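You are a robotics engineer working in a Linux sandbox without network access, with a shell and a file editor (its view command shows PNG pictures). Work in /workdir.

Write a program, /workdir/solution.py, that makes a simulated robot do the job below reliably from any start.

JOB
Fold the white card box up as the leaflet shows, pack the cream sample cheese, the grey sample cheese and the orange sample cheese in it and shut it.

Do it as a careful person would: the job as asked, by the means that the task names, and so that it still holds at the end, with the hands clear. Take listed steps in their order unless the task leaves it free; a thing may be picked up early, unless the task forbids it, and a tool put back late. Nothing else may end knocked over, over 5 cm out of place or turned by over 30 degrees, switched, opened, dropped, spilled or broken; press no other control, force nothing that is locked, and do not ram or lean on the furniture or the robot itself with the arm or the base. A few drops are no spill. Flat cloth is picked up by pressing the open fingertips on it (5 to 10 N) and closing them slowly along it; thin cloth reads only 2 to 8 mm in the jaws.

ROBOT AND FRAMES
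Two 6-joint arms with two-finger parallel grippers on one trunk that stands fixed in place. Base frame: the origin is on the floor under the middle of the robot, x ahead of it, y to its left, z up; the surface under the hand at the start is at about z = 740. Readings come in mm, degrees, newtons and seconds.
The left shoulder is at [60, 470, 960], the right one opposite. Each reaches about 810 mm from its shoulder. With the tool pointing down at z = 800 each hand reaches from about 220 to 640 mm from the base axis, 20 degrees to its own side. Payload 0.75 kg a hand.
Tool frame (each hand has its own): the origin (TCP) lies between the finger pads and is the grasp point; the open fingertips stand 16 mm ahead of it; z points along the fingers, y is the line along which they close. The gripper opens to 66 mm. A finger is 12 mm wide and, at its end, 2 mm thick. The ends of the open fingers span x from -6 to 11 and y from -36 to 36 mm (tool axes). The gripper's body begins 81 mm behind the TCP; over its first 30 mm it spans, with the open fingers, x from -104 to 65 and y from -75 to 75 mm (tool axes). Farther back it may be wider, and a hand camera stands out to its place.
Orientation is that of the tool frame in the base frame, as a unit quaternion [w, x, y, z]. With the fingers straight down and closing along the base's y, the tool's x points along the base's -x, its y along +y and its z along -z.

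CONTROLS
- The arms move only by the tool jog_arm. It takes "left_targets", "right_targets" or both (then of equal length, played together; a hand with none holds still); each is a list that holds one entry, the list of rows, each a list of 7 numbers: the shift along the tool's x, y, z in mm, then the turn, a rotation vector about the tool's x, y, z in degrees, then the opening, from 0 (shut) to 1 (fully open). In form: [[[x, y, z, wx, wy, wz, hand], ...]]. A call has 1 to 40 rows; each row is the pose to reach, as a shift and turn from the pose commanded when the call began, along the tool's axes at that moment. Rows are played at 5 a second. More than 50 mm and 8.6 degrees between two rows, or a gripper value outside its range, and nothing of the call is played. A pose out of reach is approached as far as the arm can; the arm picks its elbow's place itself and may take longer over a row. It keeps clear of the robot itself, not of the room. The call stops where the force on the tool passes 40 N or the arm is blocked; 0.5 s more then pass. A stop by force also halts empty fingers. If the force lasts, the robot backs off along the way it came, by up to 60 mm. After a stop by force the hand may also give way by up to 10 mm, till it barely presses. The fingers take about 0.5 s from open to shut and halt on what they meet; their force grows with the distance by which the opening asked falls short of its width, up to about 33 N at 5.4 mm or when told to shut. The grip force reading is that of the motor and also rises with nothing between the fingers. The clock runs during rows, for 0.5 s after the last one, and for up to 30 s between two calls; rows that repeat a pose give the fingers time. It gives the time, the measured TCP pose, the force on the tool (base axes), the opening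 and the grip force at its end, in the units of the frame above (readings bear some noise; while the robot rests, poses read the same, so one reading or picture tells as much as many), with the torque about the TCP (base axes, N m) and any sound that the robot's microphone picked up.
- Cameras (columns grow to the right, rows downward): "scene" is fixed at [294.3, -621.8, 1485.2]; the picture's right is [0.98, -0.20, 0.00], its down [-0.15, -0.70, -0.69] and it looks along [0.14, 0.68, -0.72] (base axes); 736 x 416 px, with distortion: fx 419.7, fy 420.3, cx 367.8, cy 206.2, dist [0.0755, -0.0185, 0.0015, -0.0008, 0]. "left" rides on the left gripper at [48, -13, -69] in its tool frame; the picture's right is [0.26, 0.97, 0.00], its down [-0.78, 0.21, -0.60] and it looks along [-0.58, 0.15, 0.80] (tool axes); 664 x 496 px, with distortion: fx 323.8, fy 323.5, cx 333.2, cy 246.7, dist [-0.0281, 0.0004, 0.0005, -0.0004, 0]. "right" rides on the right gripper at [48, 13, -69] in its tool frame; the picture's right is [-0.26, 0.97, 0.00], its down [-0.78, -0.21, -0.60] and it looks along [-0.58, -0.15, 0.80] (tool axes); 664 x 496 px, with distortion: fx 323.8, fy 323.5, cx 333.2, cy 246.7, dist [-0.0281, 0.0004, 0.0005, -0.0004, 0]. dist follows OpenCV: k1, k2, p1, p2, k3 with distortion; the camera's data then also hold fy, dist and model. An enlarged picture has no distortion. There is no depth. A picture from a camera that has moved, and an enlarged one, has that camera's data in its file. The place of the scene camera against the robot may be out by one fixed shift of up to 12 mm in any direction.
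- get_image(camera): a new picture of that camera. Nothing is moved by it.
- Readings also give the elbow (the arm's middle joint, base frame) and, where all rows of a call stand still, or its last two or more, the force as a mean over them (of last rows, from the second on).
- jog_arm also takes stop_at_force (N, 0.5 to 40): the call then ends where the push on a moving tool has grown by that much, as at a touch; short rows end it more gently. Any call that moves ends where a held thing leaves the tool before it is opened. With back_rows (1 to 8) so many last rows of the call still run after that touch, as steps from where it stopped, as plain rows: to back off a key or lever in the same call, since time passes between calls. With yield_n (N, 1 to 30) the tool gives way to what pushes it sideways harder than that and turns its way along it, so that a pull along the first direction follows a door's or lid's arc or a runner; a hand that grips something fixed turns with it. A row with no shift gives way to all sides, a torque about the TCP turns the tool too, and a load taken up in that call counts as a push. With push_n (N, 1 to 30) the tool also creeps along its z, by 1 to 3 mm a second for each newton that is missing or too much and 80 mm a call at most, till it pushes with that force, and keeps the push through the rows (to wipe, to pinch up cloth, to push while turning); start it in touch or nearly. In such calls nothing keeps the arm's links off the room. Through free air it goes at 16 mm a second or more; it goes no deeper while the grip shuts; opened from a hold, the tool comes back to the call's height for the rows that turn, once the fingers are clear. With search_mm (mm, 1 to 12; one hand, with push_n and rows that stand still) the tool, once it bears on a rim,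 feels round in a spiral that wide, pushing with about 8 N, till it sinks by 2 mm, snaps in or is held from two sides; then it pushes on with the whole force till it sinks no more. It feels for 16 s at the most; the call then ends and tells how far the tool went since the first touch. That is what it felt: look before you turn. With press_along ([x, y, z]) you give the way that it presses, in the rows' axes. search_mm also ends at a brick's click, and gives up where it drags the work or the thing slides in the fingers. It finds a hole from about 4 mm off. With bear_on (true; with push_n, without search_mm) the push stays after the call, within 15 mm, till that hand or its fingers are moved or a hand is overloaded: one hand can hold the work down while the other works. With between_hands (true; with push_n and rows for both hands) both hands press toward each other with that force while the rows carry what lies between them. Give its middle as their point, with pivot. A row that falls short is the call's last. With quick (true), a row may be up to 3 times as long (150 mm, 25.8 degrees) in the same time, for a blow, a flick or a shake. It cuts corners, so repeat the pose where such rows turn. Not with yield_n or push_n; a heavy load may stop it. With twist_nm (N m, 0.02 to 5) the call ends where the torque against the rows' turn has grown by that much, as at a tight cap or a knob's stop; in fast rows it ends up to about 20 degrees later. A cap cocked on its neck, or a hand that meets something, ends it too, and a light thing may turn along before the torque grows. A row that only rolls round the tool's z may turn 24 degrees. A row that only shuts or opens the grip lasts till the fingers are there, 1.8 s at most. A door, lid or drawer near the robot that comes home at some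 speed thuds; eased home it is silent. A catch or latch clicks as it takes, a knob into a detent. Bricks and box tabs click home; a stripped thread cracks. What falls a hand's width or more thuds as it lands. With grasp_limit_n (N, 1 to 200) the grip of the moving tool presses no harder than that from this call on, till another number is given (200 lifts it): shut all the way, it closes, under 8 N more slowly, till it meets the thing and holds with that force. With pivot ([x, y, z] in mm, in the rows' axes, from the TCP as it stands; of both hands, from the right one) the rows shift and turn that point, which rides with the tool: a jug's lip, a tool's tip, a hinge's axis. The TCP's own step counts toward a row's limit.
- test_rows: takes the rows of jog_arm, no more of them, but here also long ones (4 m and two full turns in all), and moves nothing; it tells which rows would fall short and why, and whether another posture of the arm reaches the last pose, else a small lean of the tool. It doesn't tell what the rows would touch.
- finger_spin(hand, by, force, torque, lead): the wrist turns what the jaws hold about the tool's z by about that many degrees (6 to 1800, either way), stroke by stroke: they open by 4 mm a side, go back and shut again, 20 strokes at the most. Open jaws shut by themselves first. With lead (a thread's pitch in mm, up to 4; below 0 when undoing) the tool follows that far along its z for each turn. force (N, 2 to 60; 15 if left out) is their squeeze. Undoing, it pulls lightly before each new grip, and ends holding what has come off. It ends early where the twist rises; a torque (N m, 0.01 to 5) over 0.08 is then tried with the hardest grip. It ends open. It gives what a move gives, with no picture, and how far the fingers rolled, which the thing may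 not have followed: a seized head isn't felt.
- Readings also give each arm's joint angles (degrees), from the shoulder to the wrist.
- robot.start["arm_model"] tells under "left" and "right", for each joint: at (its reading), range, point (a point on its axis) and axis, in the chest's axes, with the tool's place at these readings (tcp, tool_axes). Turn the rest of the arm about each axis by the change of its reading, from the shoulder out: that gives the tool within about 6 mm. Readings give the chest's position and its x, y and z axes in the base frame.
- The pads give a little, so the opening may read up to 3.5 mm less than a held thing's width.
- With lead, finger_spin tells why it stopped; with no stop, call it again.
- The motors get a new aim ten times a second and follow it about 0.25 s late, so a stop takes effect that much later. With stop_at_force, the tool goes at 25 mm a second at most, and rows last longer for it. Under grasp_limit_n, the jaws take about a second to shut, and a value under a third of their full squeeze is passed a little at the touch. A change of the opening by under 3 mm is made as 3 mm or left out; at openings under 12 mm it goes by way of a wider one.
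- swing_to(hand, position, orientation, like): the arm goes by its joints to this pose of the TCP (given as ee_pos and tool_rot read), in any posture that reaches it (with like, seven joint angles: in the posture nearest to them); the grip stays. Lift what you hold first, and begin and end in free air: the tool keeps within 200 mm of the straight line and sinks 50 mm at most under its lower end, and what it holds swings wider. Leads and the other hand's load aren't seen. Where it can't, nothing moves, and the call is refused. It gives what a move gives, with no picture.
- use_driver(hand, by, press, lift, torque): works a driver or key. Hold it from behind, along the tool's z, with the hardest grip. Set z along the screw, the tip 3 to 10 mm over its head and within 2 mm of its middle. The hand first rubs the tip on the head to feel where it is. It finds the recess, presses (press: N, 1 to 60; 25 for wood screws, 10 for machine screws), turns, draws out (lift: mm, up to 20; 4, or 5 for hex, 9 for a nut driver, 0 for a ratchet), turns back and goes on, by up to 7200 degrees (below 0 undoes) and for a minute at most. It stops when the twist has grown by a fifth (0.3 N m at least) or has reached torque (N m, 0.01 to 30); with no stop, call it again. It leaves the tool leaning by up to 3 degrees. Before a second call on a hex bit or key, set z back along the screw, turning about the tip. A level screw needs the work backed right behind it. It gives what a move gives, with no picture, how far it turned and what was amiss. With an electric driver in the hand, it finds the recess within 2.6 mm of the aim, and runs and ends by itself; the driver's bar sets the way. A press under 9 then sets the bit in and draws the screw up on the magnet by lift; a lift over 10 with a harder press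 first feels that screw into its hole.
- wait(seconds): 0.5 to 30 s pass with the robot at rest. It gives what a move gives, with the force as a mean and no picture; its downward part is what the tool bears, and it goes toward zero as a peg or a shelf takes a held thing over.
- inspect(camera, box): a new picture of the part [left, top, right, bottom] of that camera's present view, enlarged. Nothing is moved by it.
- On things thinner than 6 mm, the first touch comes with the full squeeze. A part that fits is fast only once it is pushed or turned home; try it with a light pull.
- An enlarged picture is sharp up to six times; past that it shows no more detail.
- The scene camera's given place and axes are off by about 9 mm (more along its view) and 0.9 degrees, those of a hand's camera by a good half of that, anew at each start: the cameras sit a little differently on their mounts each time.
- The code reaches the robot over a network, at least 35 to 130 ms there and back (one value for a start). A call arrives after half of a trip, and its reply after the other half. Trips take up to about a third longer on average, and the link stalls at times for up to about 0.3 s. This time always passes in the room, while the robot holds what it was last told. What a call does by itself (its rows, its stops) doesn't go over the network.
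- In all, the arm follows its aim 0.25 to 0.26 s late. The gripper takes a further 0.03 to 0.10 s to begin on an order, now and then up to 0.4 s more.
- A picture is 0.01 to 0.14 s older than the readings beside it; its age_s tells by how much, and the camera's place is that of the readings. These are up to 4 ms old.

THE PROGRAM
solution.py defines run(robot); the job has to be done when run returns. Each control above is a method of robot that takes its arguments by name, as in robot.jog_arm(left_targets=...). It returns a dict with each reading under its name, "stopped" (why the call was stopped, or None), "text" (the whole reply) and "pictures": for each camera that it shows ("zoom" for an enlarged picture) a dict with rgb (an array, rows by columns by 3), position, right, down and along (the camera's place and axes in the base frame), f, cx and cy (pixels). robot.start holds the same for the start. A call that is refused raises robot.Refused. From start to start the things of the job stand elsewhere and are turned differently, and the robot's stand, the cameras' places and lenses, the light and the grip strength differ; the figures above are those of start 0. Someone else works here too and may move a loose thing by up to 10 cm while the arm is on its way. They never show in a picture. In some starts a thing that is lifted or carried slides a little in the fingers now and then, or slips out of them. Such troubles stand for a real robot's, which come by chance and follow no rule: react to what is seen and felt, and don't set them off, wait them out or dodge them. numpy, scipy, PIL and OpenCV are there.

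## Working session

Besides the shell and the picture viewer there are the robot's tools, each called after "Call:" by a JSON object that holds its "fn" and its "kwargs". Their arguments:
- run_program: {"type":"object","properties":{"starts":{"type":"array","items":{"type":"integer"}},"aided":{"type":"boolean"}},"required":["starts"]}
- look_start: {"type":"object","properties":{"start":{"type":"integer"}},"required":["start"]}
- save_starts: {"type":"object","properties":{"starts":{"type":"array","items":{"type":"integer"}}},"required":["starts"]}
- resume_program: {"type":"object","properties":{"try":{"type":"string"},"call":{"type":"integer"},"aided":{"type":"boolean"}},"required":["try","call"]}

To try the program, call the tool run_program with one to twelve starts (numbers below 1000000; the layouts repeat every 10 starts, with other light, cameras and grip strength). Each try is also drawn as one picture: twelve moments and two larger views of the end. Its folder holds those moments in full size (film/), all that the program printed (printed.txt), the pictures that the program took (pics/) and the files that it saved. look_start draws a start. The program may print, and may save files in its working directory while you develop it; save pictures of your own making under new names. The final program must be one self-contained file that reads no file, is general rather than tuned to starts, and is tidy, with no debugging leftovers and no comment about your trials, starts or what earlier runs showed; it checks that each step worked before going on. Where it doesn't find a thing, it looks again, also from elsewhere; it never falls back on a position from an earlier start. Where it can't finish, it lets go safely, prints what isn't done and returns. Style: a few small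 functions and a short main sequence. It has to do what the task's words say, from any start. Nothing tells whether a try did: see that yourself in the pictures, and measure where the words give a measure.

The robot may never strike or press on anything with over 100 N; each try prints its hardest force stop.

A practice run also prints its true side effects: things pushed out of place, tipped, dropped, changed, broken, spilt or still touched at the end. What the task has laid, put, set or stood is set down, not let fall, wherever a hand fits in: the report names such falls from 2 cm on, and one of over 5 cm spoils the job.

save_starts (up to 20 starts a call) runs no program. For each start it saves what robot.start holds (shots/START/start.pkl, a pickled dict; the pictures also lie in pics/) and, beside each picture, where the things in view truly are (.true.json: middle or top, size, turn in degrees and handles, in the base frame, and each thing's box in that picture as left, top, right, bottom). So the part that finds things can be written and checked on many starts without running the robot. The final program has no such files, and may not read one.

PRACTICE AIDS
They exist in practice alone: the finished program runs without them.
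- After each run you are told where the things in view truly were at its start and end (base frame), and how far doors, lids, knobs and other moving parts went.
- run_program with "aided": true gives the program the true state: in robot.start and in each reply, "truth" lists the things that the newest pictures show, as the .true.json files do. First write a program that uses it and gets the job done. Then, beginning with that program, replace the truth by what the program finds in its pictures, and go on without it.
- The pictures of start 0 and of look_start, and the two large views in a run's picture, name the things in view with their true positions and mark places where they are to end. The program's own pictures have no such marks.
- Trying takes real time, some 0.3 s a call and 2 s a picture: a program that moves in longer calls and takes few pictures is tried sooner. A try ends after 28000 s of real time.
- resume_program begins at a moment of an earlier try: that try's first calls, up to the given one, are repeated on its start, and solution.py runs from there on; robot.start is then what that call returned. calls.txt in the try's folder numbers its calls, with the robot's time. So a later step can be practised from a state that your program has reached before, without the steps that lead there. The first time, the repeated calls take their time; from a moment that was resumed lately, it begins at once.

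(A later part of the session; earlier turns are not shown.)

```bash
cd /workdir; sed -n 1000,1476p solution.py
```

```text
def raise_front(hold, frame, start, top):
    """Get a finger behind the front wall and push the wall from one angle up to another."""
    gap = np.interp(start, (10, 45), (16, 10))
    hold.rig.move(left=[behind_front(frame, start, (gap + x, z)) for x, z in ((24, 80), (8, 35), (2, 6))])
    hold.rig.move(60, left=[behind_front(frame, start, (x, 0)) for x in (gap, 4)])
    angles = np.linspace(start + 12, top, int(top - start) // 11)
    hold.against(60, "left", [behind_front(frame, angle) for angle in angles])


def leave_front(rig, frame):
    """Let the front wall spring back gently, and draw the finger away."""
    rig.move(80, left=[behind_front(frame, angle, (3, 0)) for angle in (75, 60, 45)]
             + [behind_front(frame, 40, clear) for clear in ((20, 6), (50, 60))])


def roll_over(hold, frame):
    """One finger keeps the front wall upright, while the other presses the inner wall down past the ears."""
    rig, bias, height = hold.rig, 0.0, 0.0
    for curl, radius, inward, down in ((62, 30, 3.5, 0), (82, 30, 2.5, 2), (100, 30, 1, 3), (115, 31, 0, 4),
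                                       (130, 33, 0, 5), (145, 34, 0, 4), (160, 35, 0, 3)):
        x, z = on_roll(87, curl, radius)
        stance = Stance(frame, np.interp(curl, (82, 130), (0, -14)))
        for _ in range(5):
            drop = max(z - 39, min(height, z + 12) - 39, 0)
            aim = stance.aim(x, z, -1, np.hypot(3 - x, drop), -np.degrees(np.arctan2(drop, 3 - x)), 0,
                             (bias - inward, 0, -down))
            hold.against(40, "left", [aim])
            if curl < 115 and rig.reading["left_finger_force"] > 12:
                raise Failed("the inner wall's edge is caught in the fingers")
            reached, _, height = apply(np.linalg.inv(frame) @ rig.pose("left"), aim.tip)
            blocked = curl >= 115 and height > 46
            bias = np.clip(bias - 0.3 * (reached - x) + 1.5 * blocked, -3, 4)
            if not blocked:
                break
        else:
            raise Failed("the inner wall is stuck on the ears")


def lock_front(rig, stance):
    """Pinch the double wall and rock it: leaning out lifts the tabs over the floor, leaning in drives them home."""
    def aim(roll, width=10, press=0.0):
        return stance.aim(1 - width / 2, 14, 0, 0, roll, 0, (0, 0, -press))

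    rig.move(40, left=[aim(2, 18)] * 5)
    if rig.reading["left_gripper_width"] > 28:
        raise Failed("the inner wall is not down")
    clicks = 0
    for out in (-9, -6, -11, -6, -9):
        rig.move(40, left=[aim(roll, 12) for roll in (0, out / 3, out * 2 / 3, out, out, -4, -4)])
        clicks += rig.reading["text"].count("click")
        rig.move(40, left=[aim(roll, 10, press) for roll, press in ((-1, 3), (2, 7), (5, 11), (8, 13), (8, 13))])
        clicks += rig.reading["text"].count("click")
        if clicks >= 2:
            break
    rig.move(80, left=[aim(0), stance.aim(-4, 14, 0, 30), stance.aim(-4, 70, 0, 30), stance.aim(-4, 70, 0, 4)])
    rig.move(40, left=[stance.aim(-4, z, 0, 4, 0, 0, (0, 0, -press))
                       for z, press in ((70, 0), (70, 0), (58, 0), (51, 7), (51, 14), (51, 14), (51, 5), (70, 0))])


def on_flap(frame, wall, clear=(0, 0)):
    """The outer finger on the outside of the standing flap, with back wall and lid in line at this angle."""
    x, z = np.add(on_arc(wall, 202), on_arc(wall + 68, 20, HALF_CARD)) + clear
    return Stance(frame, 0, -1).aim(x, z, 1, FULL_OPENING, np.interp(wall, (0, 90), (-45, -30)))


# ---------------------------------------------------------------- the folding steps

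def bend_panel(hold, name, length, y, s, top, dwell, stiffness):
    """Lift a panel at the far (1) or near (-1) side, or the flap (0), with the right hand and hold it overbent."""
    rig, facing = hold.rig, s or -1
    pry_lean, force, lean = {1: (4, 18, 30), -1: (0, 12, -8), 0: (0, 12, 0)}[s]
    if fold(rig.state, name) < 9:
        pry_up(hold, "right", Stance(crease_frame(rig.state, name), pry_lean, facing), length, y, force)
        rig.state = with_folds(rig.state, {name: 18})
        glance(rig)
    sweep = Sweep(rig, "right", Stance(crease_frame(rig.state, name), lean, facing), length, y, 12, stiffness=stiffness)
    sweep.carry(hold, top)
    rig.robot.wait(seconds=dwell)
    sweep.leave(top)


def raise_side(rig, s):
    """Stand a side wall up."""
    with Hold(rig, "left", (0, 45), 35, -1) as hold:
        bend_panel(hold, ("side", s), 49.5, -50 * s, s, 148 + 2 * s, 30, 0.24)


def turn_back_ear(rig, s):
    with Hold(rig, "left", (0, 45), 35, -1) as hold:
        fold_ear(hold, "right", s, -1, 7)


def turn_front_ear(rig, s):
    with Hold(rig, "right", (0, -25), 20) as hold:
        fold_ear(hold, "left", s, 1, 22)


def curl_front(rig):
    """Fold rim and inner wall back over the front wall while that lies flat, so that they stay as a hook."""
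    if fold(rig.state, "rim") + fold(rig.state, "inner") < 5:
        with Hold(rig, "right", (0, -25), 20) as hold:
            pry_up(hold, "left", Stance(crease_frame(rig.state, "rim"), -24), 54.1, -12, 10, roll=34)
        rig.state = with_folds(rig.state, {"rim": 10, "inner": 8})
        glance(rig)
    sweep = Sweep(rig, "left", Stance(crease_frame(rig.state, "rim")), 55, -58, 9, (-31, -42), 0.13, 7)
    rig.move(left=[sweep.beyond(60)])
    with Hold(rig, "right", (0, 89), 35, force=13, run_in=30) as hold:
        sweep.carry(hold, 135)
        rig.robot.wait(seconds=10)
        sweep.leave(135)


def lift_front(rig):
    """Bring the front wall up against the ears, and leave it standing off the table."""
    with Hold(rig, "right", (0, -15), 25) as hold:
        if fold(rig.state, "front") < 10:
            lift_hook(hold, fold(rig.state, "rim") + fold(rig.state, "inner"))
            rig.state = with_folds(rig.state, {"front": 12})
            glance(rig)
        frame = crease_frame(rig.state, "front")
        raise_front(hold, frame, 8, 91)
        rig.robot.wait(seconds=10)
        leave_front(rig, frame)


def close_front(rig):
    """Roll the inner wall over the ears and click its tabs home."""
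    with Hold(rig, "right", (0, -108), 20) as hold:
        frame = crease_frame(rig.state, "front")
        raise_front(hold, frame, min(fold(rig.state, "front") - 5, 48), 87)
        roll_over(hold, frame)
        lock_front(rig, Stance(frame, -14))


def bend_wing(rig, s):
    """Crease a wing of the lid, so that it stands square and slips inside when the lid comes down."""
    with Hold(rig, "left", (0, -155), 30, -1, roll=20) as hold:
        bend_panel(hold, ("wing", s), 42, -245 * s, s, 160, 4, 0.2)


def bend_flap(rig):
    """Crease the flap of the lid, so that it can be tucked in."""
    with Hold(rig, "left", (0, -155), 30, -1, roll=20) as hold:
        bend_panel(hold, "flap", 41.7, 0, 0, 96, 2, 0.13)


def raise_back(rig):
    """Carry the lid up by its flap till the back wall stands against the ears."""
    with Hold(rig, "left", (0, 15), 24, -1):
        frame = crease_frame(rig.state, "back")
        rig.move(right=[on_flap(frame, 0, clear) for clear in ((60, 70), (40, 10), (22, -3))])
        rig.move(60, right=[on_flap(frame, 0)])
        rig.move(120, right=[on_flap(frame, wall) for wall in range(10, 101, 10)])
        rig.robot.wait(seconds=15)
        rig.move(150, right=[on_flap(frame, wall) for wall in range(90, 41, -12)])
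        rig.move(150, right=[on_flap(frame, 42, (10, 60))])


# ---------------------------------------------------------------- finding the cheeses

# Colour of each top against the table (log of red over blue, log of green), its spread, and the score that proves it.
CHEESES = {"cream": (-0.23, 0.24), "grey": (-0.44, 0.0), "orange": (0.36, -0.2)}
SPREAD = {"cream": (0.15, 0.36), "grey": (0.15, 0.28), "orange": (0.15, 0.5)}
SURE = {"cream": 0.55, "grey": 0.72, "orange": 0.5}
CHEESE_MIDDLE = 18.0


def cheese_score(state, view, name, places, gap):
    """For each place, how well the top has a cheese's colour, times the share of its outline that stands out."""
    sight = unit_rows(places - view.camera(state)[:3, 3])[:, None]
    across, angles = unit_rows(np.cross(sight, X)), np.radians(np.arange(0, 360, 12))[:, None]
    out = np.cos(angles) * across + np.sin(angles) * np.cross(sight, across)
    ring = unit_rows(out * (1, 1, 0))
    rim = places[:, None] + 18 * ring + 10 * np.sign(out) * Z + 8 * out
    colour = cv2.GaussianBlur(np.dstack([view.wood, np.log(view.rgb[..., 1] + 20)]), (0, 0), 1.2)
    colour -= np.median(colour[view.wood >= min(0.35, view.wood.max())], 0) + CHEESES[name]
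    pixels = [view.project(state, p) for p in (places[:, None] + 9 * ring + 18 * Z, rim - gap * out, rim + gap * out)]
    top, inner, outer = (sample(colour, p) for p in pixels)
    like = np.exp(-((np.median(top, 1) / SPREAD[name]) ** 2).sum(1) ** 2)
    contrast = np.tanh(np.linalg.norm((inner - outer) * (1, 0.6), axis=2) / 0.17) * np.exp(-(inner[..., 0] / 0.3) ** 2)
    seen = sample(view.clear, pixels[1]) * sample(view.clear, pixels[2])
    return like * (contrast * seen * (inner[..., 1] > -1.2)).sum(1) / np.maximum(seen.sum(1), 0.7 * len(angles))


def spot_cheese(state, views, name, middle, reach):
    """The best place for a cheese within reach mm of a point, and how sure the three best views make it (1 is sure)."""
    def score(places, gap):
        return np.sort([cheese_score(state, view, name, places, gap) for view in views], 0)[-3:].mean(0) / SURE[name]

    for reach, step, gap in ((reach, 6, 6), (6, 1, 2)):
        steps = np.arange(-reach, reach + 0.1, step)
        places = np.array([(middle[0] + x, middle[1] + y, TABLE_Z + CHEESE_MIDDLE) for x in steps for y in steps])
        middle = places[score(places, gap).argmax()]
    return middle - CHEESE_MIDDLE * Z, score(middle[None], 4)[0]


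def find_cheese(rig, name, near=()):
    """Look for a cheese with the left hand's camera from one place after another, then with the scene camera."""
    sightings = []
    for x, y in (*near, (420, 260), (590, 250), (520, 80), (330, 90), (520, 400)):
        rig.move(left=[watch_pose("left", np.array([x, y, TABLE_Z]))])
        sightings.append(spot_cheese(rig.state, [rig.view("left")], name, (x, y), 180))
        place, sure = max(sightings, key=lambda sighting: sighting[1])
        if sure > (1.15 if len(sightings) < 3 else 1):
            return place
    rig.move(**{side: [rest_pose(side)] for side in SIDES})
    middle = np.array([500, 130, TABLE_Z])
    place, sure = spot_cheese(rig.state, [overview(rig, middle, 330)], name, middle, 300)
    if sure < 1:
        raise Failed(f"the {name} cheese is not to be seen")
    return place


# ---------------------------------------------------------------- packing the cheeses

CHEESE_GRIP = 4.0
PLACES = dict(zip(CHEESES, ((-31, -28, 0), (31, -28, 0), (0, 26, -85))))  # x, y, hand's heading, in the box frame


class Stand:
    """Where a cheese stands, and from which heading the left hand takes it there."""

    def __init__(self, point, heading=None):
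        away = point - SHOULDER["left"]
        self.point, self.heading = point, np.degrees(np.arctan2(away[1], away[0])) if heading is None else heading

    def aim(self, lean, height=0.0, opening=None, back=0.0):
        axes = (turn(Z, self.heading) @ turn(Y, -lean))[:3, :3]
        return Aim(self.point + (20 + height) * Z, -axes[:, 2], axes[:, 1], (2.5, 0, 9 + back), opening)

    def least_lean(self, rig):
        spare = motion(10 * unit((self.point - SHOULDER["left"]) * (1, 1, 0)))
        for lean in range(6, 61, 2):
            if all(rig.solve("left", spare @ self.aim(lean, height).pose) is not None for height in (0, 70)):
                return lean
        raise Failed("a cheese is out of reach")


def place_in_box(rig, name):
    """Where this cheese belongs."""
    x, y, heading = PLACES[name]
    return Stand(apply(box_pose(rig.state), (x, y, HALF_CARD)), rig.state["box"][5] + heading)


def stand_at(rig, name, place):
    """How to take a cheese at this place: in the box, with the fingers clear of the walls and the packed ones."""
    def room(heading):
        fingers = inside + np.outer((1, -1), turn(Z, heading)[:2, 1] * 38)
        packed = [PLACES[other][:2] for other in list(PLACES)[:list(PLACES).index(name)]]
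        return min([62 - abs(fingers).max()] + [np.linalg.norm(fingers - p, axis=1).min() - 32 for p in packed])

    inside = apply(np.linalg.inv(box_pose(rig.state)), place)[:2]
    if abs(inside).max() > 75:
        return Stand(place)
    return Stand(place, rig.state["box"][5] + max(range(-105, 16, 15), key=room))


def reach_cheese(rig, name, known, least_lean):
    """Bring the open fingers just over a cheese, at a known place or where two looks agree; gives stand and lean."""
    place = find_cheese(rig, name) if known is None else known
    for _ in range(6):
        stand = stand_at(rig, name, place)
        lean = max(stand.least_lean(rig), least_lean)
        rig.move(options={"grasp_limit_n": CHEESE_GRIP}, left=[stand.aim(lean, 15, FULL_OPENING, 35 + lean / 2)])
        if known is not None:
            return stand, lean
        seen, sure = spot_cheese(rig.state, [rig.view("left")], name, place, 108)
        if sure < 1:
            rig.move(left=[stand.aim(lean, 70, FULL_OPENING, 35)])
            seen = find_cheese(rig, name, [place[:2]])
        elif np.linalg.norm(seen - place) < 4:
            return Stand(seen, stand.heading), lean
        place = seen
    raise Failed(f"the {name} cheese does not stay in its place")


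def check_grip(rig):
    if not 40 < rig.reading["left_gripper_width"] < 58:
        raise Failed("no cheese is in the fingers")


def carry_cheese(rig, name, end, known=None):
    """Take a cheese gently by its rind and set it down at another stand."""
    start, lean = reach_cheese(rig, name, known, end.least_lean(rig) - 4)
    end_lean = max(end.least_lean(rig), lean - 6)
    rig.move(80, left=[start.aim(lean, 0, None, 25)] + [start.aim(lean)] * 2 + [start.aim(lean, 0, 0)] * 8)
    check_grip(rig)
    rig.move(120, {"laden": True}, left=[start.aim(lean, 66), end.aim(end_lean, 63)])
    check_grip(rig)
    rig.move(60, {"laden": True}, left=[end.aim(end_lean, height) for height in (8, 2, 0)])
    check_grip(rig)
    rig.move(80, left=[end.aim(end_lean, 0, 58)] * 3)
    rig.move(80, left=[end.aim(end_lean, 70, 58)])


def make_room(rig):
    """Set aside any cheese that stands where the left hand has to work."""
    places = {name: find_cheese(rig, name) for name in CHEESES}
    spots = [np.array([x, y, TABLE_Z]) for x in range(370, 561, 10) for y in (250, 280, 310)]
    for name, place in places.items():
        if place[0] < 570 and place[1] < 205:
            places[name] = max(spots, key=lambda p: min(np.linalg.norm(p - q) for q in places.values()))
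            carry_cheese(rig, name, Stand(places[name]))


# ---------------------------------------------------------------- shutting the lid

AJAR = 151  # degrees by which the lid has turned in all while its flap is folded in


def on_lid(angle, radius):
    """Place in the back crease's frame of a fingertip on the lid, which has turned so far in all."""
    return np.add(on_arc(min(angle, 90), 49), on_arc(angle, radius, HALF_CARD + 1))


def before_front(front, clear=0.0, height=41.0, push=0.0):
    """A fingertip that backs the front wall from outside."""
    return front.aim(2.5 + clear, height, -1, 8, -52, 0, (-push, 0, 0))


def behind_lid(back, angle, forward, down):
    """One finger on the lid and one behind the back wall."""
    return back.span(on_lid(angle, 52), (2.5, 40), (-forward, -down))


def felt_lid_angle(rig, back):
    """How far the lid has turned, by where the finger on it has got to."""
    tip = back.aim(0, 0, -1, rig.reading["right_gripper_width"]).tip
    x, _, z = apply(np.linalg.inv(back.frame) @ rig.pose("right"), tip)
    return np.degrees(np.arctan2(z - 49, x)) % 360 + 2


def lower_lid(rig, back, front):
    """Push the lid over from behind, while the left hand keeps the box from sliding."""
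    rig.move(options={"grasp_limit_n": 200}, left=[before_front(front, 40, 120), before_front(front, 14)],
             right=[back.aim(x, z, -1, 8, -70) for x, z in ((240, 170), (230, 75), (160, 65))])
    glance(rig)
    pushes = []
    for angle, radius, roll, opening, force in (
            (32, 135, -70, 8, 0), (50, 115, -66, 8, 0.4), (70, 88, -60, 8, 0.9), (90, 62, -54, 24, 1.5),
            (105, 48, -46, 48, 3), (120, 47, -38, 66, 3.5), (135, 48, -32, 66, 3.5), (AJAR - 2, 50, -30, 66, 3)):
        push = -force * np.sin(np.radians(angle)), 0, force * np.cos(np.radians(angle))
        pushes.append(back.aim(*on_lid(angle, radius), -1, opening, roll, 0, push))
    rig.move(70, left=[before_front(front, push=0.6 * np.hypot(*aim.push[:2])) for aim in pushes], right=pushes)
    rig.move(30, left=[before_front(front, push=4)] * 3, right=[behind_lid(back, AJAR, 5, 2)] * 3)


def tuck_flap(rig, back, front):
    """With the right hand behind the box, fold the flap in with the left and draw it down behind the front wall."""
    def tucking(upper, short=0.0, push=0.0):
        return front.span(upper, (2.5 + short, 40 + min(short, 25) * 0.6), (-push, 0))

    def against_flap(bent):
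        x, z = on_lid(lid, 153) + on_arc(lid + bent, 29, HALF_CARD + 1)
        return -163 - x, z

    rig.move(80, left=[before_front(front, 5), before_front(front, 45), tucking((45, 105), 60)],
             right=[behind_lid(back, AJAR, 0, 1.5)] * 3)
    lid, flap = np.clip(felt_lid_angle(rig, back), 148, 160), min(fold(rig.state, "flap"), 55)
    rig.move(80, left=[tucking(np.add(against_flap(flap - 22), (dx, 0)), 30 + dx) for dx in (25, 0)])
    rig.move(30, left=[tucking(against_flap(bent), short, push) for bent, short, push in
                       ((flap, 22, 0), (72, 13, 1.5), (86, 5, 3), (lid - 55, 0, 5), (lid - 52, 0, 7))],
             right=[behind_lid(back, AJAR, forward, 1) for forward in (0, 1, 3, 5, 7)])
    rig.move(30, left=[tucking((x, z), 0, 7) for x, z in ((-15, 78), (-15, 68), (-14, 58))],
             right=[behind_lid(back, angle, 7, down) for angle, down in ((158, 2), (164, 2.5), (169, 3))])
    rig.move(40, left=[tucking((-13 + short, 57 + min(short, 22)), short, push)
                       for short, push in ((0, 6), (4, 3), (10, 0), (30, 0))],
             right=[behind_lid(back, angle, forward, down)
                    for angle, forward, down in ((170, 5, 6), (172, 2, 8), (175, 0, 10), (179, 0, 11))])


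def shut_lid(rig):
    """Bring the lid down with its flap inside, press it home and take the hands away."""
    back, front = Stance(crease_frame(rig.state, "back"), 0, -1), Stance(crease_frame(rig.state, "front"))
    lower_lid(rig, back, front)
    tuck_flap(rig, back, front)
    rig.state = with_folds(rig.state, {"flap": 85})
    rig.robot.wait(seconds=10)
    rig.move(60, right=[behind_lid(back, 179, 0, 3), back.span((-48, 62), (8, 46)), back.span((-30, 130), (26, 114))],
             left=[before_front(front, clear, height) for clear, height in ((35, 60), (40, 80), (50, 140))])


# ---------------------------------------------------------------- the job

TRIES = 6
WORK_X, WORK_YAW = 402.0, 3.0

# Where the box lies for a step (its y), and how it is brought there.
FLAT = (-75, partial(slide_box, spots={"left": (0, 50), "right": (0, -200)}))
HOOKED = (-75, partial(slide_box, spots={"left": (0, -25), "right": (0, -230)}))
LOCKED = (35, drag_box)

# What to do, where, the usual angles of its panels afterwards, and the range that their sum has to lie in.
FOLDING = (
    *((partial(raise_side, s=s), FLAT, {("side", s): 86}, (76, 105)) for s in (1, -1)),
    *((partial(turn_back_ear, s=s), FLAT, {("back ear", s): 90}, (75, 115)) for s in (-1, 1)),
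    *((partial(turn_front_ear, s=s), FLAT, {("front ear", s): 82}, (68, 110)) for s in (-1, 1)),
    (curl_front, HOOKED, {"rim": 63, "inner": 12}, (69, 125)),
    (lift_front, HOOKED, {"front": 49}, (28, 95)),
    (close_front, HOOKED, {"front": 89, "rim": 90, "inner": 90}, (252, 295)),
    *((partial(bend_wing, s=s), LOCKED, {("wing", s): 94}, (83, 120)) for s in (1, -1)),
    (bend_flap, LOCKED, {"flap": 56}, (35, 85)),
    (raise_back, LOCKED, {"back": 40}, (22, 95)),
)
SHUTTING = (shut_lid, LOCKED, {"back": 88, "lid": 94}, (178, 192))


def keep_trying(rig, actions, trouble):
    """Try one action after the other until one gets through."""
    for action in actions:
        with one_try(rig):
            return action(rig)
    raise Failed(trouble)


def place_box(rig, y, bring, slack=1.0):
    """Bring the box to where both hands can work on it, unless it is there."""
    for _ in range(4):
        x_now, y_now, yaw = rig.state["box"][[0, 1, 5]]
        if max(abs(x_now - WORK_X) / 11, abs(y_now - y) / 14, abs(yaw - WORK_YAW + 1) / 6.5) < slack:
            return
        bring(rig, (WORK_X, y, WORK_YAW))
        survey(rig)


def fold_step(rig, action, place, usual, limits):
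    """Do a step, look at its panels, and do it again until they stand as they should."""
    for attempt in range(TRIES):
        with one_try(rig):
            place_box(rig, *place, 0.7 if attempt else 1)
            action(rig)
        survey(rig, usual)
        if limits[0] <= sum(fold(rig.state, name) for name in usual) <= limits[1]:
            return
    raise Failed(f"these panels are not folded: {list(usual)}")


def pack_cheese(rig, name):
    """A cheese that has slipped is set down anew; a faint sighting in the box counts once it is not found elsewhere."""
    known = None
    for enough in np.linspace(0.88, 0.68, TRIES):
        set_down = False
        with one_try(rig):
            if known is None:
                place_box(rig, *LOCKED, 2)
            carry_cheese(rig, name, place_in_box(rig, name), known)
            set_down = True
        views = survey(rig)
        place, sure = spot_cheese(rig.state, views, name, place_in_box(rig, name).point, 6)
        if set_down and sure > 0.7:
            return
        place, sure = spot_cheese(rig.state, views, name, rig.state["box"], 54)
        known = place if sure > enough else None
    raise Failed(f"the {name} cheese is not in the box")


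def run(robot):
    rig = Rig(robot)
    to_do = ["folding the box", *(f"packing the {name} cheese" for name in CHEESES), "shutting the box"]
    try:
        keep_trying(rig, [partial(calibrate, camera=camera) for camera in ("scene", *SIDES) * 2], "no box was found")
        keep_trying(rig, [make_room] * TRIES, "the cheeses were not found, or are in the way")
        survey(rig)
        for step in FOLDING:
            fold_step(rig, *step)
        to_do.pop(0)
        for name in CHEESES:
            pack_cheese(rig, name)
            to_do.pop(0)
        fold_step(rig, *SHUTTING)
        print("The box is folded, packed and shut.")
    except (Failed, robot.Refused) as why:
        let_go(rig)
        print(f"Not done: {', '.join(to_do)} ({why}).")
```

```bash
cd /workdir; ls runs/072_start200/pics | tail -50 | grep png; tail -60 runs/072_start200/calls.txt | cut -c1-150
```

```text
906_right.png
908_zoom.png
913_left.png
915_left.png
917_left.png
924_left.png
925_right.png
927_left.png
928_right.png
930_zoom.png
936_left.png
938_left.png
945_left.png
946_right.png
948_left.png
949_right.png
951_zoom.png
956_zoom.png
957_left.png
958_right.png
969_left.png
970_right.png
972_left.png
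973_right.png
976_zoom.png
857 1806.0 s jog_arm
858 1810.0 s jog_arm
859 1812.1 s jog_arm
860 1813.9 s jog_arm
861 1815.5 s jog_arm
862 1820.9 s jog_arm
863 1821.0 s get_image
864 1821.1 s get_image
865 1824.0 s jog_arm
866 1824.1 s get_image
867 1824.2 s get_image
868 1831.1 s jog_arm
869 1831.2 s inspect
870 1834.5 s jog_arm
871 1835.3 s swing_to
872 1836.1 s swing_to
873 1847.2 s jog_arm
874 1847.3 s get_image
875 1849.7 s jog_arm
876 1849.7 s get_image
877 1853.9 s jog_arm
878 1857.1 s jog_arm
879 1859.1 s jog_arm
880 1861.6 s jog_arm
881 1863.2 s jog_arm
882 1868.6 s jog_arm
883 1868.7 s get_image
884 1868.8 s get_image
885 1871.6 s jog_arm
886 1871.7 s get_image
887 1871.8 s get_image
888 1878.9 s jog_arm
889 1879.0 s inspect
890 1882.4 s jog_arm
891 1883.2 s swing_to
892 1884.0 s swing_to
893 1897.5 s jog_arm
894 1897.6 s inspect
895 1897.8 s get_image
896 1897.9 s get_image
897 1908.5 s jog_arm
898 1909.9 s jog_arm
899 1911.9 s jog_arm
900 1913.1 s jog_arm
901 1915.5 s jog_arm
902 1917.4 s jog_arm
903 1919.7 s jog_arm
904 1930.3 s wait
905 1932.9 s jog_arm
906 1937.8 s jog_arm
907 1937.9 s get_image
908 1938.0 s get_image
909 1940.8 s jog_arm
910 1940.9 s get_image
911 1941.0 s get_image
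912 1948.1 s jog_arm
913 1948.2 s inspect
914 1951.5 s jog_arm
915 1952.3 s swing_to
916 1953.1 s swing_to
```

```bash
cd /workdir; cat > dev/inside.py <<'EOF'
import glob, sys
from PIL import Image, ImageDraw
run=sys.argv[1]; starts=sys.argv[2:]
W,H=332,248
out=Image.new("RGB",(W*4,H*((len(starts)*2+3)//4)))
for i,s in enumerate(starts):
    d=f"runs/{run}_start{s}/pics"
    key=lambda p:int(p.split('/')[-1].split('_')[0])
    z=sorted(glob.glob(d+"/*_zoom.png"),key=key)
    before=z[-3]; n=key(before)
    l=[p for p in sorted(glob.glob(d+"/*_left.png"),key=key) if key(p)<n][-1]
    lend=sorted(glob.glob(d+"/*_left.png"),key=key)[-1]
    for j,p in enumerate((l,lend)):
        im=Image.open(p).convert("RGB")
        w,h=im.size
        im=im.crop((w*0.15,0,w*0.85,h*0.7)).resize((W,H))
        ImageDraw.Draw(im).text((3,3),f"{s} {p.split('/')[-1]}",fill=(255,255,0))
        k=i*2+j
        out.paste(im,((k%4)*W,(k//4)*H))
out.save("v/a.png")
EOF
python dev/inside.py 072 200 201 202 203 204 205 206 207 208 209
```

```text
(no output)
```

View /workdir/v/a.png

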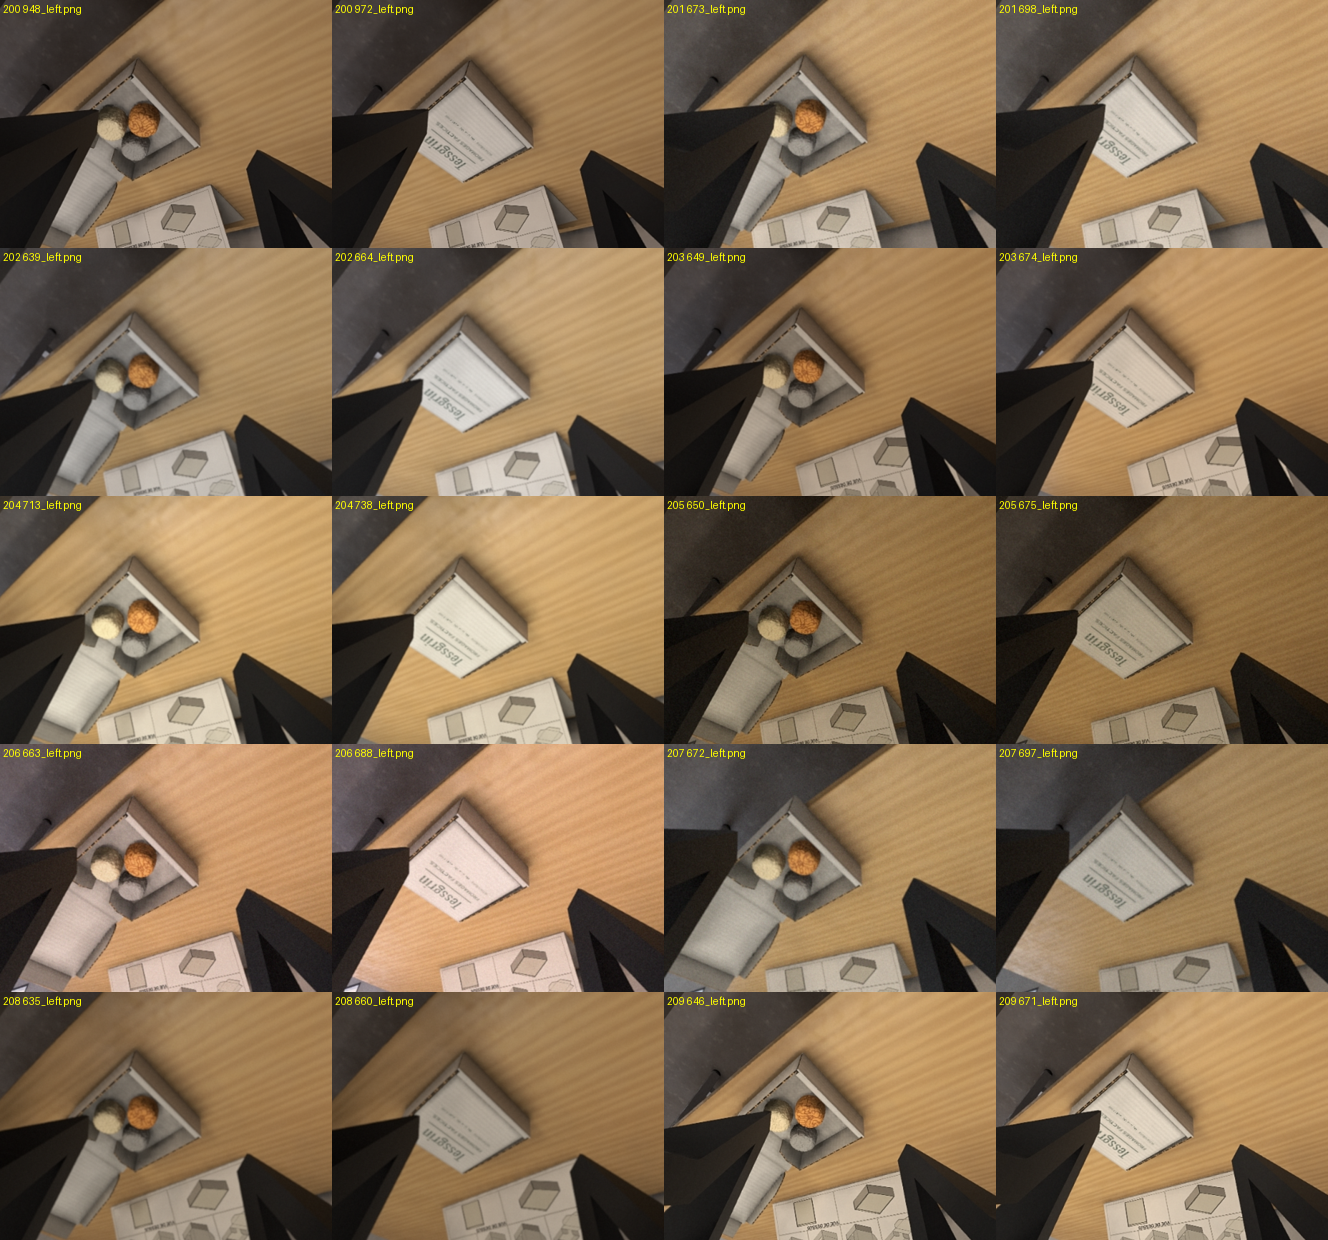

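```bash
cd /workdir; ls v | head -50; ls; awk '{print $1,$2,$4}' runs/072_start200/calls.txt | awk '{a=$3; if(a==p){c++} else {if(p!="")printf "%s@%s x%d | ", p, s, c; p=a; c=1; s=$1}} END{print ""}' | sed 's/jog_arm/J/g; s/get_image/I/g; s/inspect/Z/g; s/swing_to/S/g' | fold -w 220
```

```text
a.png
b.png
ba5.pkl
blank.png
corr5.pkl
fit5.pkl
leaflet.png
asm.py
cam.py
dev
mk.py
old
pics
runs
shots
solution.py
src
start0
v
S@1 x2 | J@3 x1 | Z@4 x1 | J@5 x2 | Z@7 x1 | J@8 x2 | I@10 x1 | J@11 x1 | I@12 x1 | J@13 x1 | I@14 x1 | J@15 x1 | I@16 x1 | J@17 x1 | I@18 x1 | J@19 x1 | I@20 x1 | J@21 x1 | I@22 x1 | J@23 x2 | I@25 x1 | J@26 x1 | I@27 x
1 | J@28 x1 | I@29 x1 | J@30 x1 | I@31 x1 | J@32 x1 | I@33 x1 | J@34 x1 | I@35 x1 | J@36 x1 | I@37 x1 | J@38 x2 | Z@40 x1 | J@41 x2 | I@43 x1 | J@44 x1 | I@45 x1 | J@46 x1 | I@47 x1 | J@48 x1 | I@49 x1 | J@50 x1 | I@51 x
2 | J@53 x1 | I@54 x2 | J@56 x1 | Z@57 x1 | J@58 x1 | S@59 x2 | J@61 x1 | Z@62 x1 | I@63 x2 | J@65 x4 | I@69 x2 | J@71 x1 | I@72 x2 | J@74 x1 | Z@75 x1 | J@76 x1 | S@77 x2 | J@79 x1 | Z@80 x1 | I@81 x2 | J@83 x4 | I@87 x
2 | J@89 x1 | I@90 x2 | J@92 x1 | Z@93 x1 | J@94 x1 | S@95 x2 | J@97 x1 | Z@98 x1 | I@99 x2 | J@101 x12 | Z@113 x1 | I@114 x2 | J@116 x3 | wait@119 x1 | J@120 x4 | I@124 x2 | J@126 x1 | I@127 x2 | J@129 x1 | Z@130 x1 | J
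@131 x1 | S@132 x2 | J@134 x1 | Z@135 x1 | I@136 x2 | J@138 x4 | I@142 x2 | J@144 x1 | I@145 x2 | J@147 x1 | Z@148 x1 | J@149 x1 | S@150 x2 | J@152 x1 | Z@153 x1 | I@154 x2 | J@156 x4 | I@160 x2 | J@162 x1 | I@163 x2 | J
@165 x1 | Z@166 x1 | J@167 x1 | S@168 x2 | J@170 x1 | Z@171 x1 | I@172 x2 | J@174 x7 | Z@181 x1 | I@182 x2 | J@184 x3 | wait@187 x1 | J@188 x4 | I@192 x2 | J@194 x1 | I@195 x2 | J@197 x1 | Z@198 x1 | J@199 x1 | S@200 x2 
| J@202 x1 | Z@203 x1 | I@204 x2 | J@206 x9 | I@215 x2 | J@217 x1 | I@218 x2 | J@220 x1 | Z@221 x1 | J@222 x1 | S@223 x2 | J@225 x1 | Z@226 x1 | I@227 x2 | J@229 x9 | I@238 x2 | J@240 x1 | I@241 x2 | J@243 x1 | Z@244 x1 
| J@245 x1 | S@246 x2 | J@248 x1 | Z@249 x1 | I@250 x2 | J@252 x9 | I@261 x2 | J@263 x1 | I@264 x2 | J@266 x1 | Z@267 x1 | J@268 x1 | S@269 x2 | J@271 x1 | Z@272 x1 | I@273 x2 | J@275 x9 | I@284 x2 | J@286 x1 | I@287 x2 
| J@289 x1 | Z@290 x1 | J@291 x1 | S@292 x2 | J@294 x1 | Z@295 x1 | I@296 x2 | J@298 x8 | Z@306 x1 | I@307 x2 | J@309 x2 | Z@311 x1 | I@312 x2 | J@314 x4 | wait@318 x1 | J@319 x4 | I@323 x2 | J@325 x1 | I@326 x2 | J@328 
x1 | Z@329 x1 | J@330 x1 | S@331 x2 | J@333 x1 | Z@334 x1 | I@335 x2 | J@337 x4 | wait@341 x1 | J@342 x1 | Z@343 x1 | I@344 x2 | J@346 x3 | wait@349 x1 | J@350 x4 | I@354 x2 | J@356 x1 | I@357 x2 | J@359 x1 | Z@360 x1 | 
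J@361 x1 | S@362 x2 | J@364 x1 | Z@365 x1 | I@366 x2 | J@368 x19 | I@387 x2 | J@389 x1 | I@390 x2 | J@392 x1 | Z@393 x1 | J@394 x1 | S@395 x2 | J@397 x1 | Z@398 x1 | I@399 x2 | J@401 x4 | I@405 x2 | J@407 x1 | I@408 x2 |
 J@410 x1 | Z@411 x1 | J@412 x1 | S@413 x2 | J@415 x1 | Z@416 x1 | I@417 x2 | J@419 x32 | S@451 x1 | J@452 x1 | S@453 x2 | J@455 x1 | S@456 x1 | J@457 x2 | I@459 x2 | J@461 x1 | I@462 x2 | J@464 x1 | Z@465 x1 | J@466 x1 
| S@467 x2 | J@469 x1 | Z@470 x1 | I@471 x2 | J@473 x4 | I@477 x2 | J@479 x1 | I@480 x2 | J@482 x1 | Z@483 x1 | J@484 x1 | S@485 x2 | J@487 x1 | Z@488 x1 | I@489 x2 | J@491 x32 | S@523 x1 | J@524 x1 | S@525 x2 | J@527 x1
 | S@528 x1 | J@529 x2 | I@531 x2 | J@533 x1 | I@534 x2 | J@536 x1 | Z@537 x1 | J@538 x1 | S@539 x2 | J@541 x1 | Z@542 x1 | I@543 x2 | J@545 x4 | I@549 x2 | J@551 x1 | I@552 x2 | J@554 x1 | Z@555 x1 | J@556 x1 | S@557 x2
 | J@559 x1 | Z@560 x1 | I@561 x2 | J@563 x32 | S@595 x1 | J@596 x1 | S@597 x2 | J@599 x1 | S@600 x1 | J@601 x2 | I@603 x2 | J@605 x1 | I@606 x2 | J@608 x1 | Z@609 x1 | J@610 x1 | S@611 x2 | J@613 x1 | Z@614 x1 | I@615 x
2 | J@617 x4 | I@621 x2 | J@623 x1 | I@624 x2 | J@626 x1 | Z@627 x1 | J@628 x1 | S@629 x2 | J@631 x1 | Z@632 x1 | I@633 x2 | J@635 x17 | Z@652 x1 | I@653 x2 | S@655 x1 | J@656 x1 | S@657 x2 | J@659 x1 | S@660 x1 | J@661 
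x2 | I@663 x2 | J@665 x1 | I@666 x2 | J@668 x1 | Z@669 x1 | J@670 x1 | S@671 x2 | J@673 x1 | Z@674 x1 | I@675 x2 | J@677 x4 | I@681 x2 | J@683 x1 | I@684 x2 | J@686 x1 | Z@687 x1 | J@688 x1 | S@689 x2 | J@691 x1 | Z@692 
x1 | I@693 x2 | J@695 x4 | wait@699 x1 | J@700 x4 | I@704 x2 | J@706 x1 | I@707 x2 | J@709 x1 | Z@710 x1 | J@711 x1 | S@712 x2 | J@714 x1 | Z@715 x1 | I@716 x2 | J@718 x12 | Z@730 x1 | I@731 x2 | J@733 x3 | wait@736 x1 |
 J@737 x4 | I@741 x2 | J@743 x1 | I@744 x2 | J@746 x1 | Z@747 x1 | J@748 x1 | S@749 x2 | J@751 x1 | Z@752 x1 | I@753 x2 | J@755 x7 | Z@762 x1 | I@763 x2 | J@765 x3 | wait@768 x1 | J@769 x4 | I@773 x2 | J@775 x1 | I@776 x
2 | J@778 x1 | Z@779 x1 | J@780 x1 | S@781 x2 | J@783 x1 | Z@784 x1 | I@785 x2 | J@787 x4 | wait@791 x1 | J@792 x5 | I@797 x2 | J@799 x1 | I@800 x2 | J@802 x1 | Z@803 x1 | J@804 x1 | S@805 x2 | J@807 x1 | Z@808 x1 | I@80
9 x2 | J@811 x4 | wait@815 x1 | J@816 x5 | I@821 x2 | J@823 x1 | I@824 x2 | J@826 x1 | Z@827 x1 | J@828 x1 | S@829 x2 | J@831 x1 | I@832 x1 | J@833 x1 | I@834 x1 | J@835 x6 | I@841 x2 | J@843 x1 | I@844 x2 | J@846 x1 | Z
@847 x1 | J@848 x1 | S@849 x2 | J@851 x1 | I@852 x1 | J@853 x1 | I@854 x1 | J@855 x1 | I@856 x1 | J@857 x6 | I@863 x2 | J@865 x1 | I@866 x2 | J@868 x1 | Z@869 x1 | J@870 x1 | S@871 x2 | J@873 x1 | I@874 x1 | J@875 x1 | I
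@876 x1 | J@877 x6 | I@883 x2 | J@885 x1 | I@886 x2 | J@888 x1 | Z@889 x1 | J@890 x1 | S@891 x2 | J@893 x1 | Z@894 x1 | I@895 x2 | J@897 x7 | wait@904 x1 | J@905 x2 | I@907 x2 | J@909 x1 | I@910 x2 | J@912 x1 | Z@913 x1 
| J@914 x1 | 
```

View /workdir/v/leaflet.png

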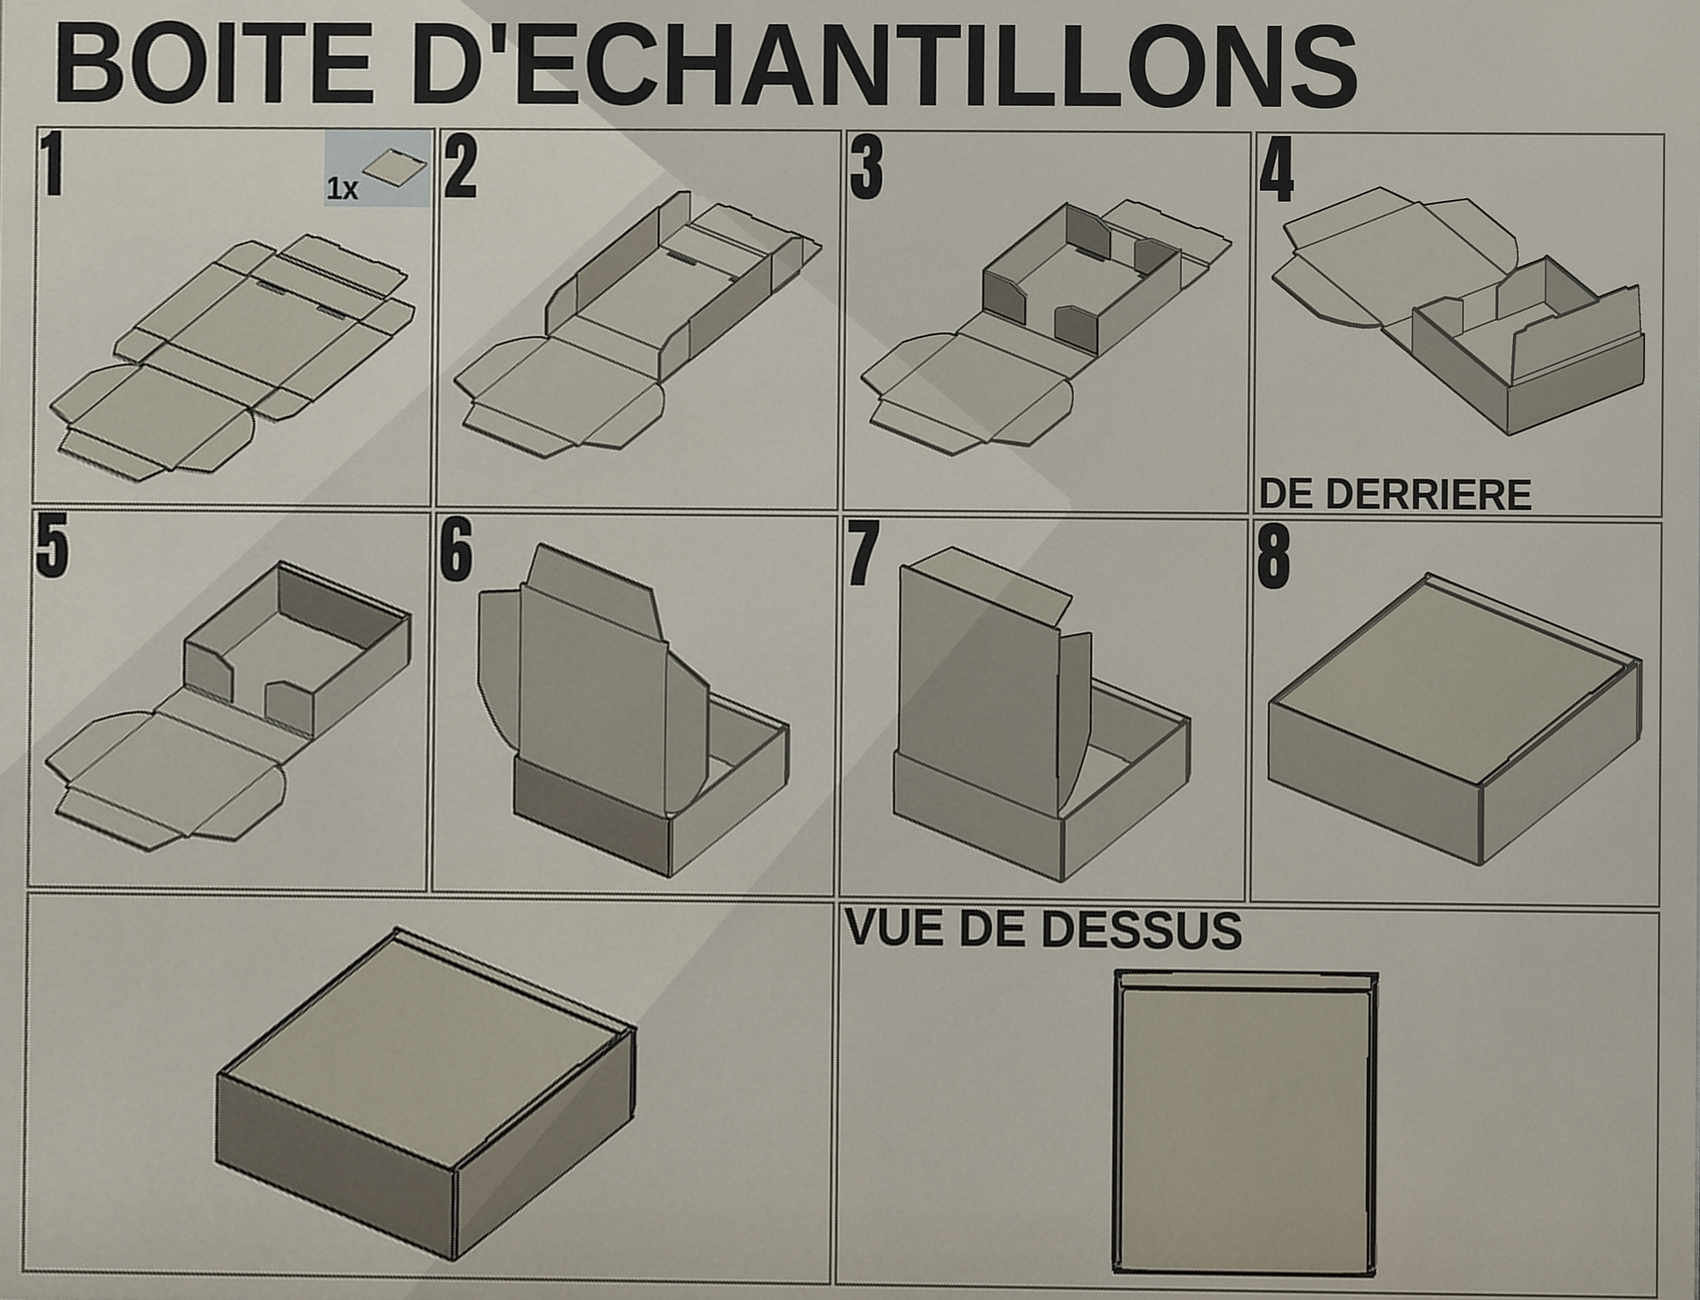

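```bash
cd /workdir; ls runs/072_start200/pics | grep png | awk -F_ '$1>=380 && $1<=760' | tr '\n' ' '; ls runs/072_start200/film; ls dev; ls src
```

```text
380_right.png 387_zoom.png 388_left.png 389_right.png 399_left.png 400_right.png 402_left.png 403_right.png 406_zoom.png 411_zoom.png 412_left.png 413_right.png 434_left.png 435_right.png 437_left.png 438_right.png 440_zoom.png 445_zoom.png 446_left.png 447_right.png 453_left.png 454_right.png 456_left.png 457_right.png 459_zoom.png 464_zoom.png 465_left.png 466_right.png 509_left.png 510_right.png 512_left.png 513_right.png 515_zoom.png 520_zoom.png 521_left.png 522_right.png 527_left.png 528_right.png 530_left.png 531_right.png 533_zoom.png 539_zoom.png 540_left.png 541_right.png 583_left.png 584_right.png 586_left.png 587_right.png 589_zoom.png 594_zoom.png 595_left.png 596_right.png 602_left.png 603_right.png 605_left.png 606_right.png 608_zoom.png 613_zoom.png 614_left.png 615_right.png 657_left.png 658_right.png 660_left.png 661_right.png 663_zoom.png 668_zoom.png 669_left.png 670_right.png 676_left.png 677_right.png 679_left.png 680_right.png 682_zoom.png 687_zoom.png 688_left.png 689_right.png 707_zoom.png 708_left.png 709_right.png 719_left.png 720_right.png 722_left.png 723_right.png 725_zoom.png 730_zoom.png 731_left.png 732_right.png 737_left.png 738_right.png 740_left.png 741_right.png 743_zoom.png 749_zoom.png 750_left.png 751_right.png 00_0s.png
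01_52s.png
02_98s.png
03_177s.png
04_313s.png
05_455s.png
06_704s.png
07_918s.png
08_1135s.png
09_1404s.png
10_1643s.png
11_1953s.png
body.py
ch.py
chk.py
ck
curl.py
devlib.py
e1.py
e10.py
e11.py
e12.py
e13.py
e14.py
e15.py
e16.py
e17.py
e18.py
e19.py
e2.py
e20.py
e21.py
e22.py
e23.py
e24.py
e25.py
e26.py
e27.py
e28.py
e29.py
e3.py
e30.py
e31.py
e4.py
e5.py
e6.py
e7.py
e8.py
e9.py
ed.py
f0.py
f1.py
f2.py
f3.py
forces.py
getck.py
inside.py
jl.py
kin.py
lib0.py
lk.py
load.py
lock.py
logs.py
outline_fit.py
r1.py
r2.py
r3.py
reach.py
roll.py
t1.py
t10.py
t11.py
t12.py
t13.py
t14.py
t2.py
t20.py
t21.py
t22.py
t23.py
t24.py
t25.py
t26.py
t27.py
t28.py
t29.py
t3.py
t30.py
t31.py
t32.py
t33.py
t34.py
t35.py
t4.py
t40.py
t41.py
t42.py
t43.pkl
t43.py
t44.py
t45.py
t46.py
t47.py
t48.py
t49.py
t5.py
t50.py
t51.py
t52.py
t53.py
t54.py
t55.py
t6.py
t7.py
t8.py
t9.py
txt.py
vis0.py
x1.py
a_kin.py
b_box.py
c_vision.py
d_move.py
e_calib.py
e_look.py
f_stance.py
g_fold.py
h_find.py
h_pack.py
i_shut.py
y_main.py
```

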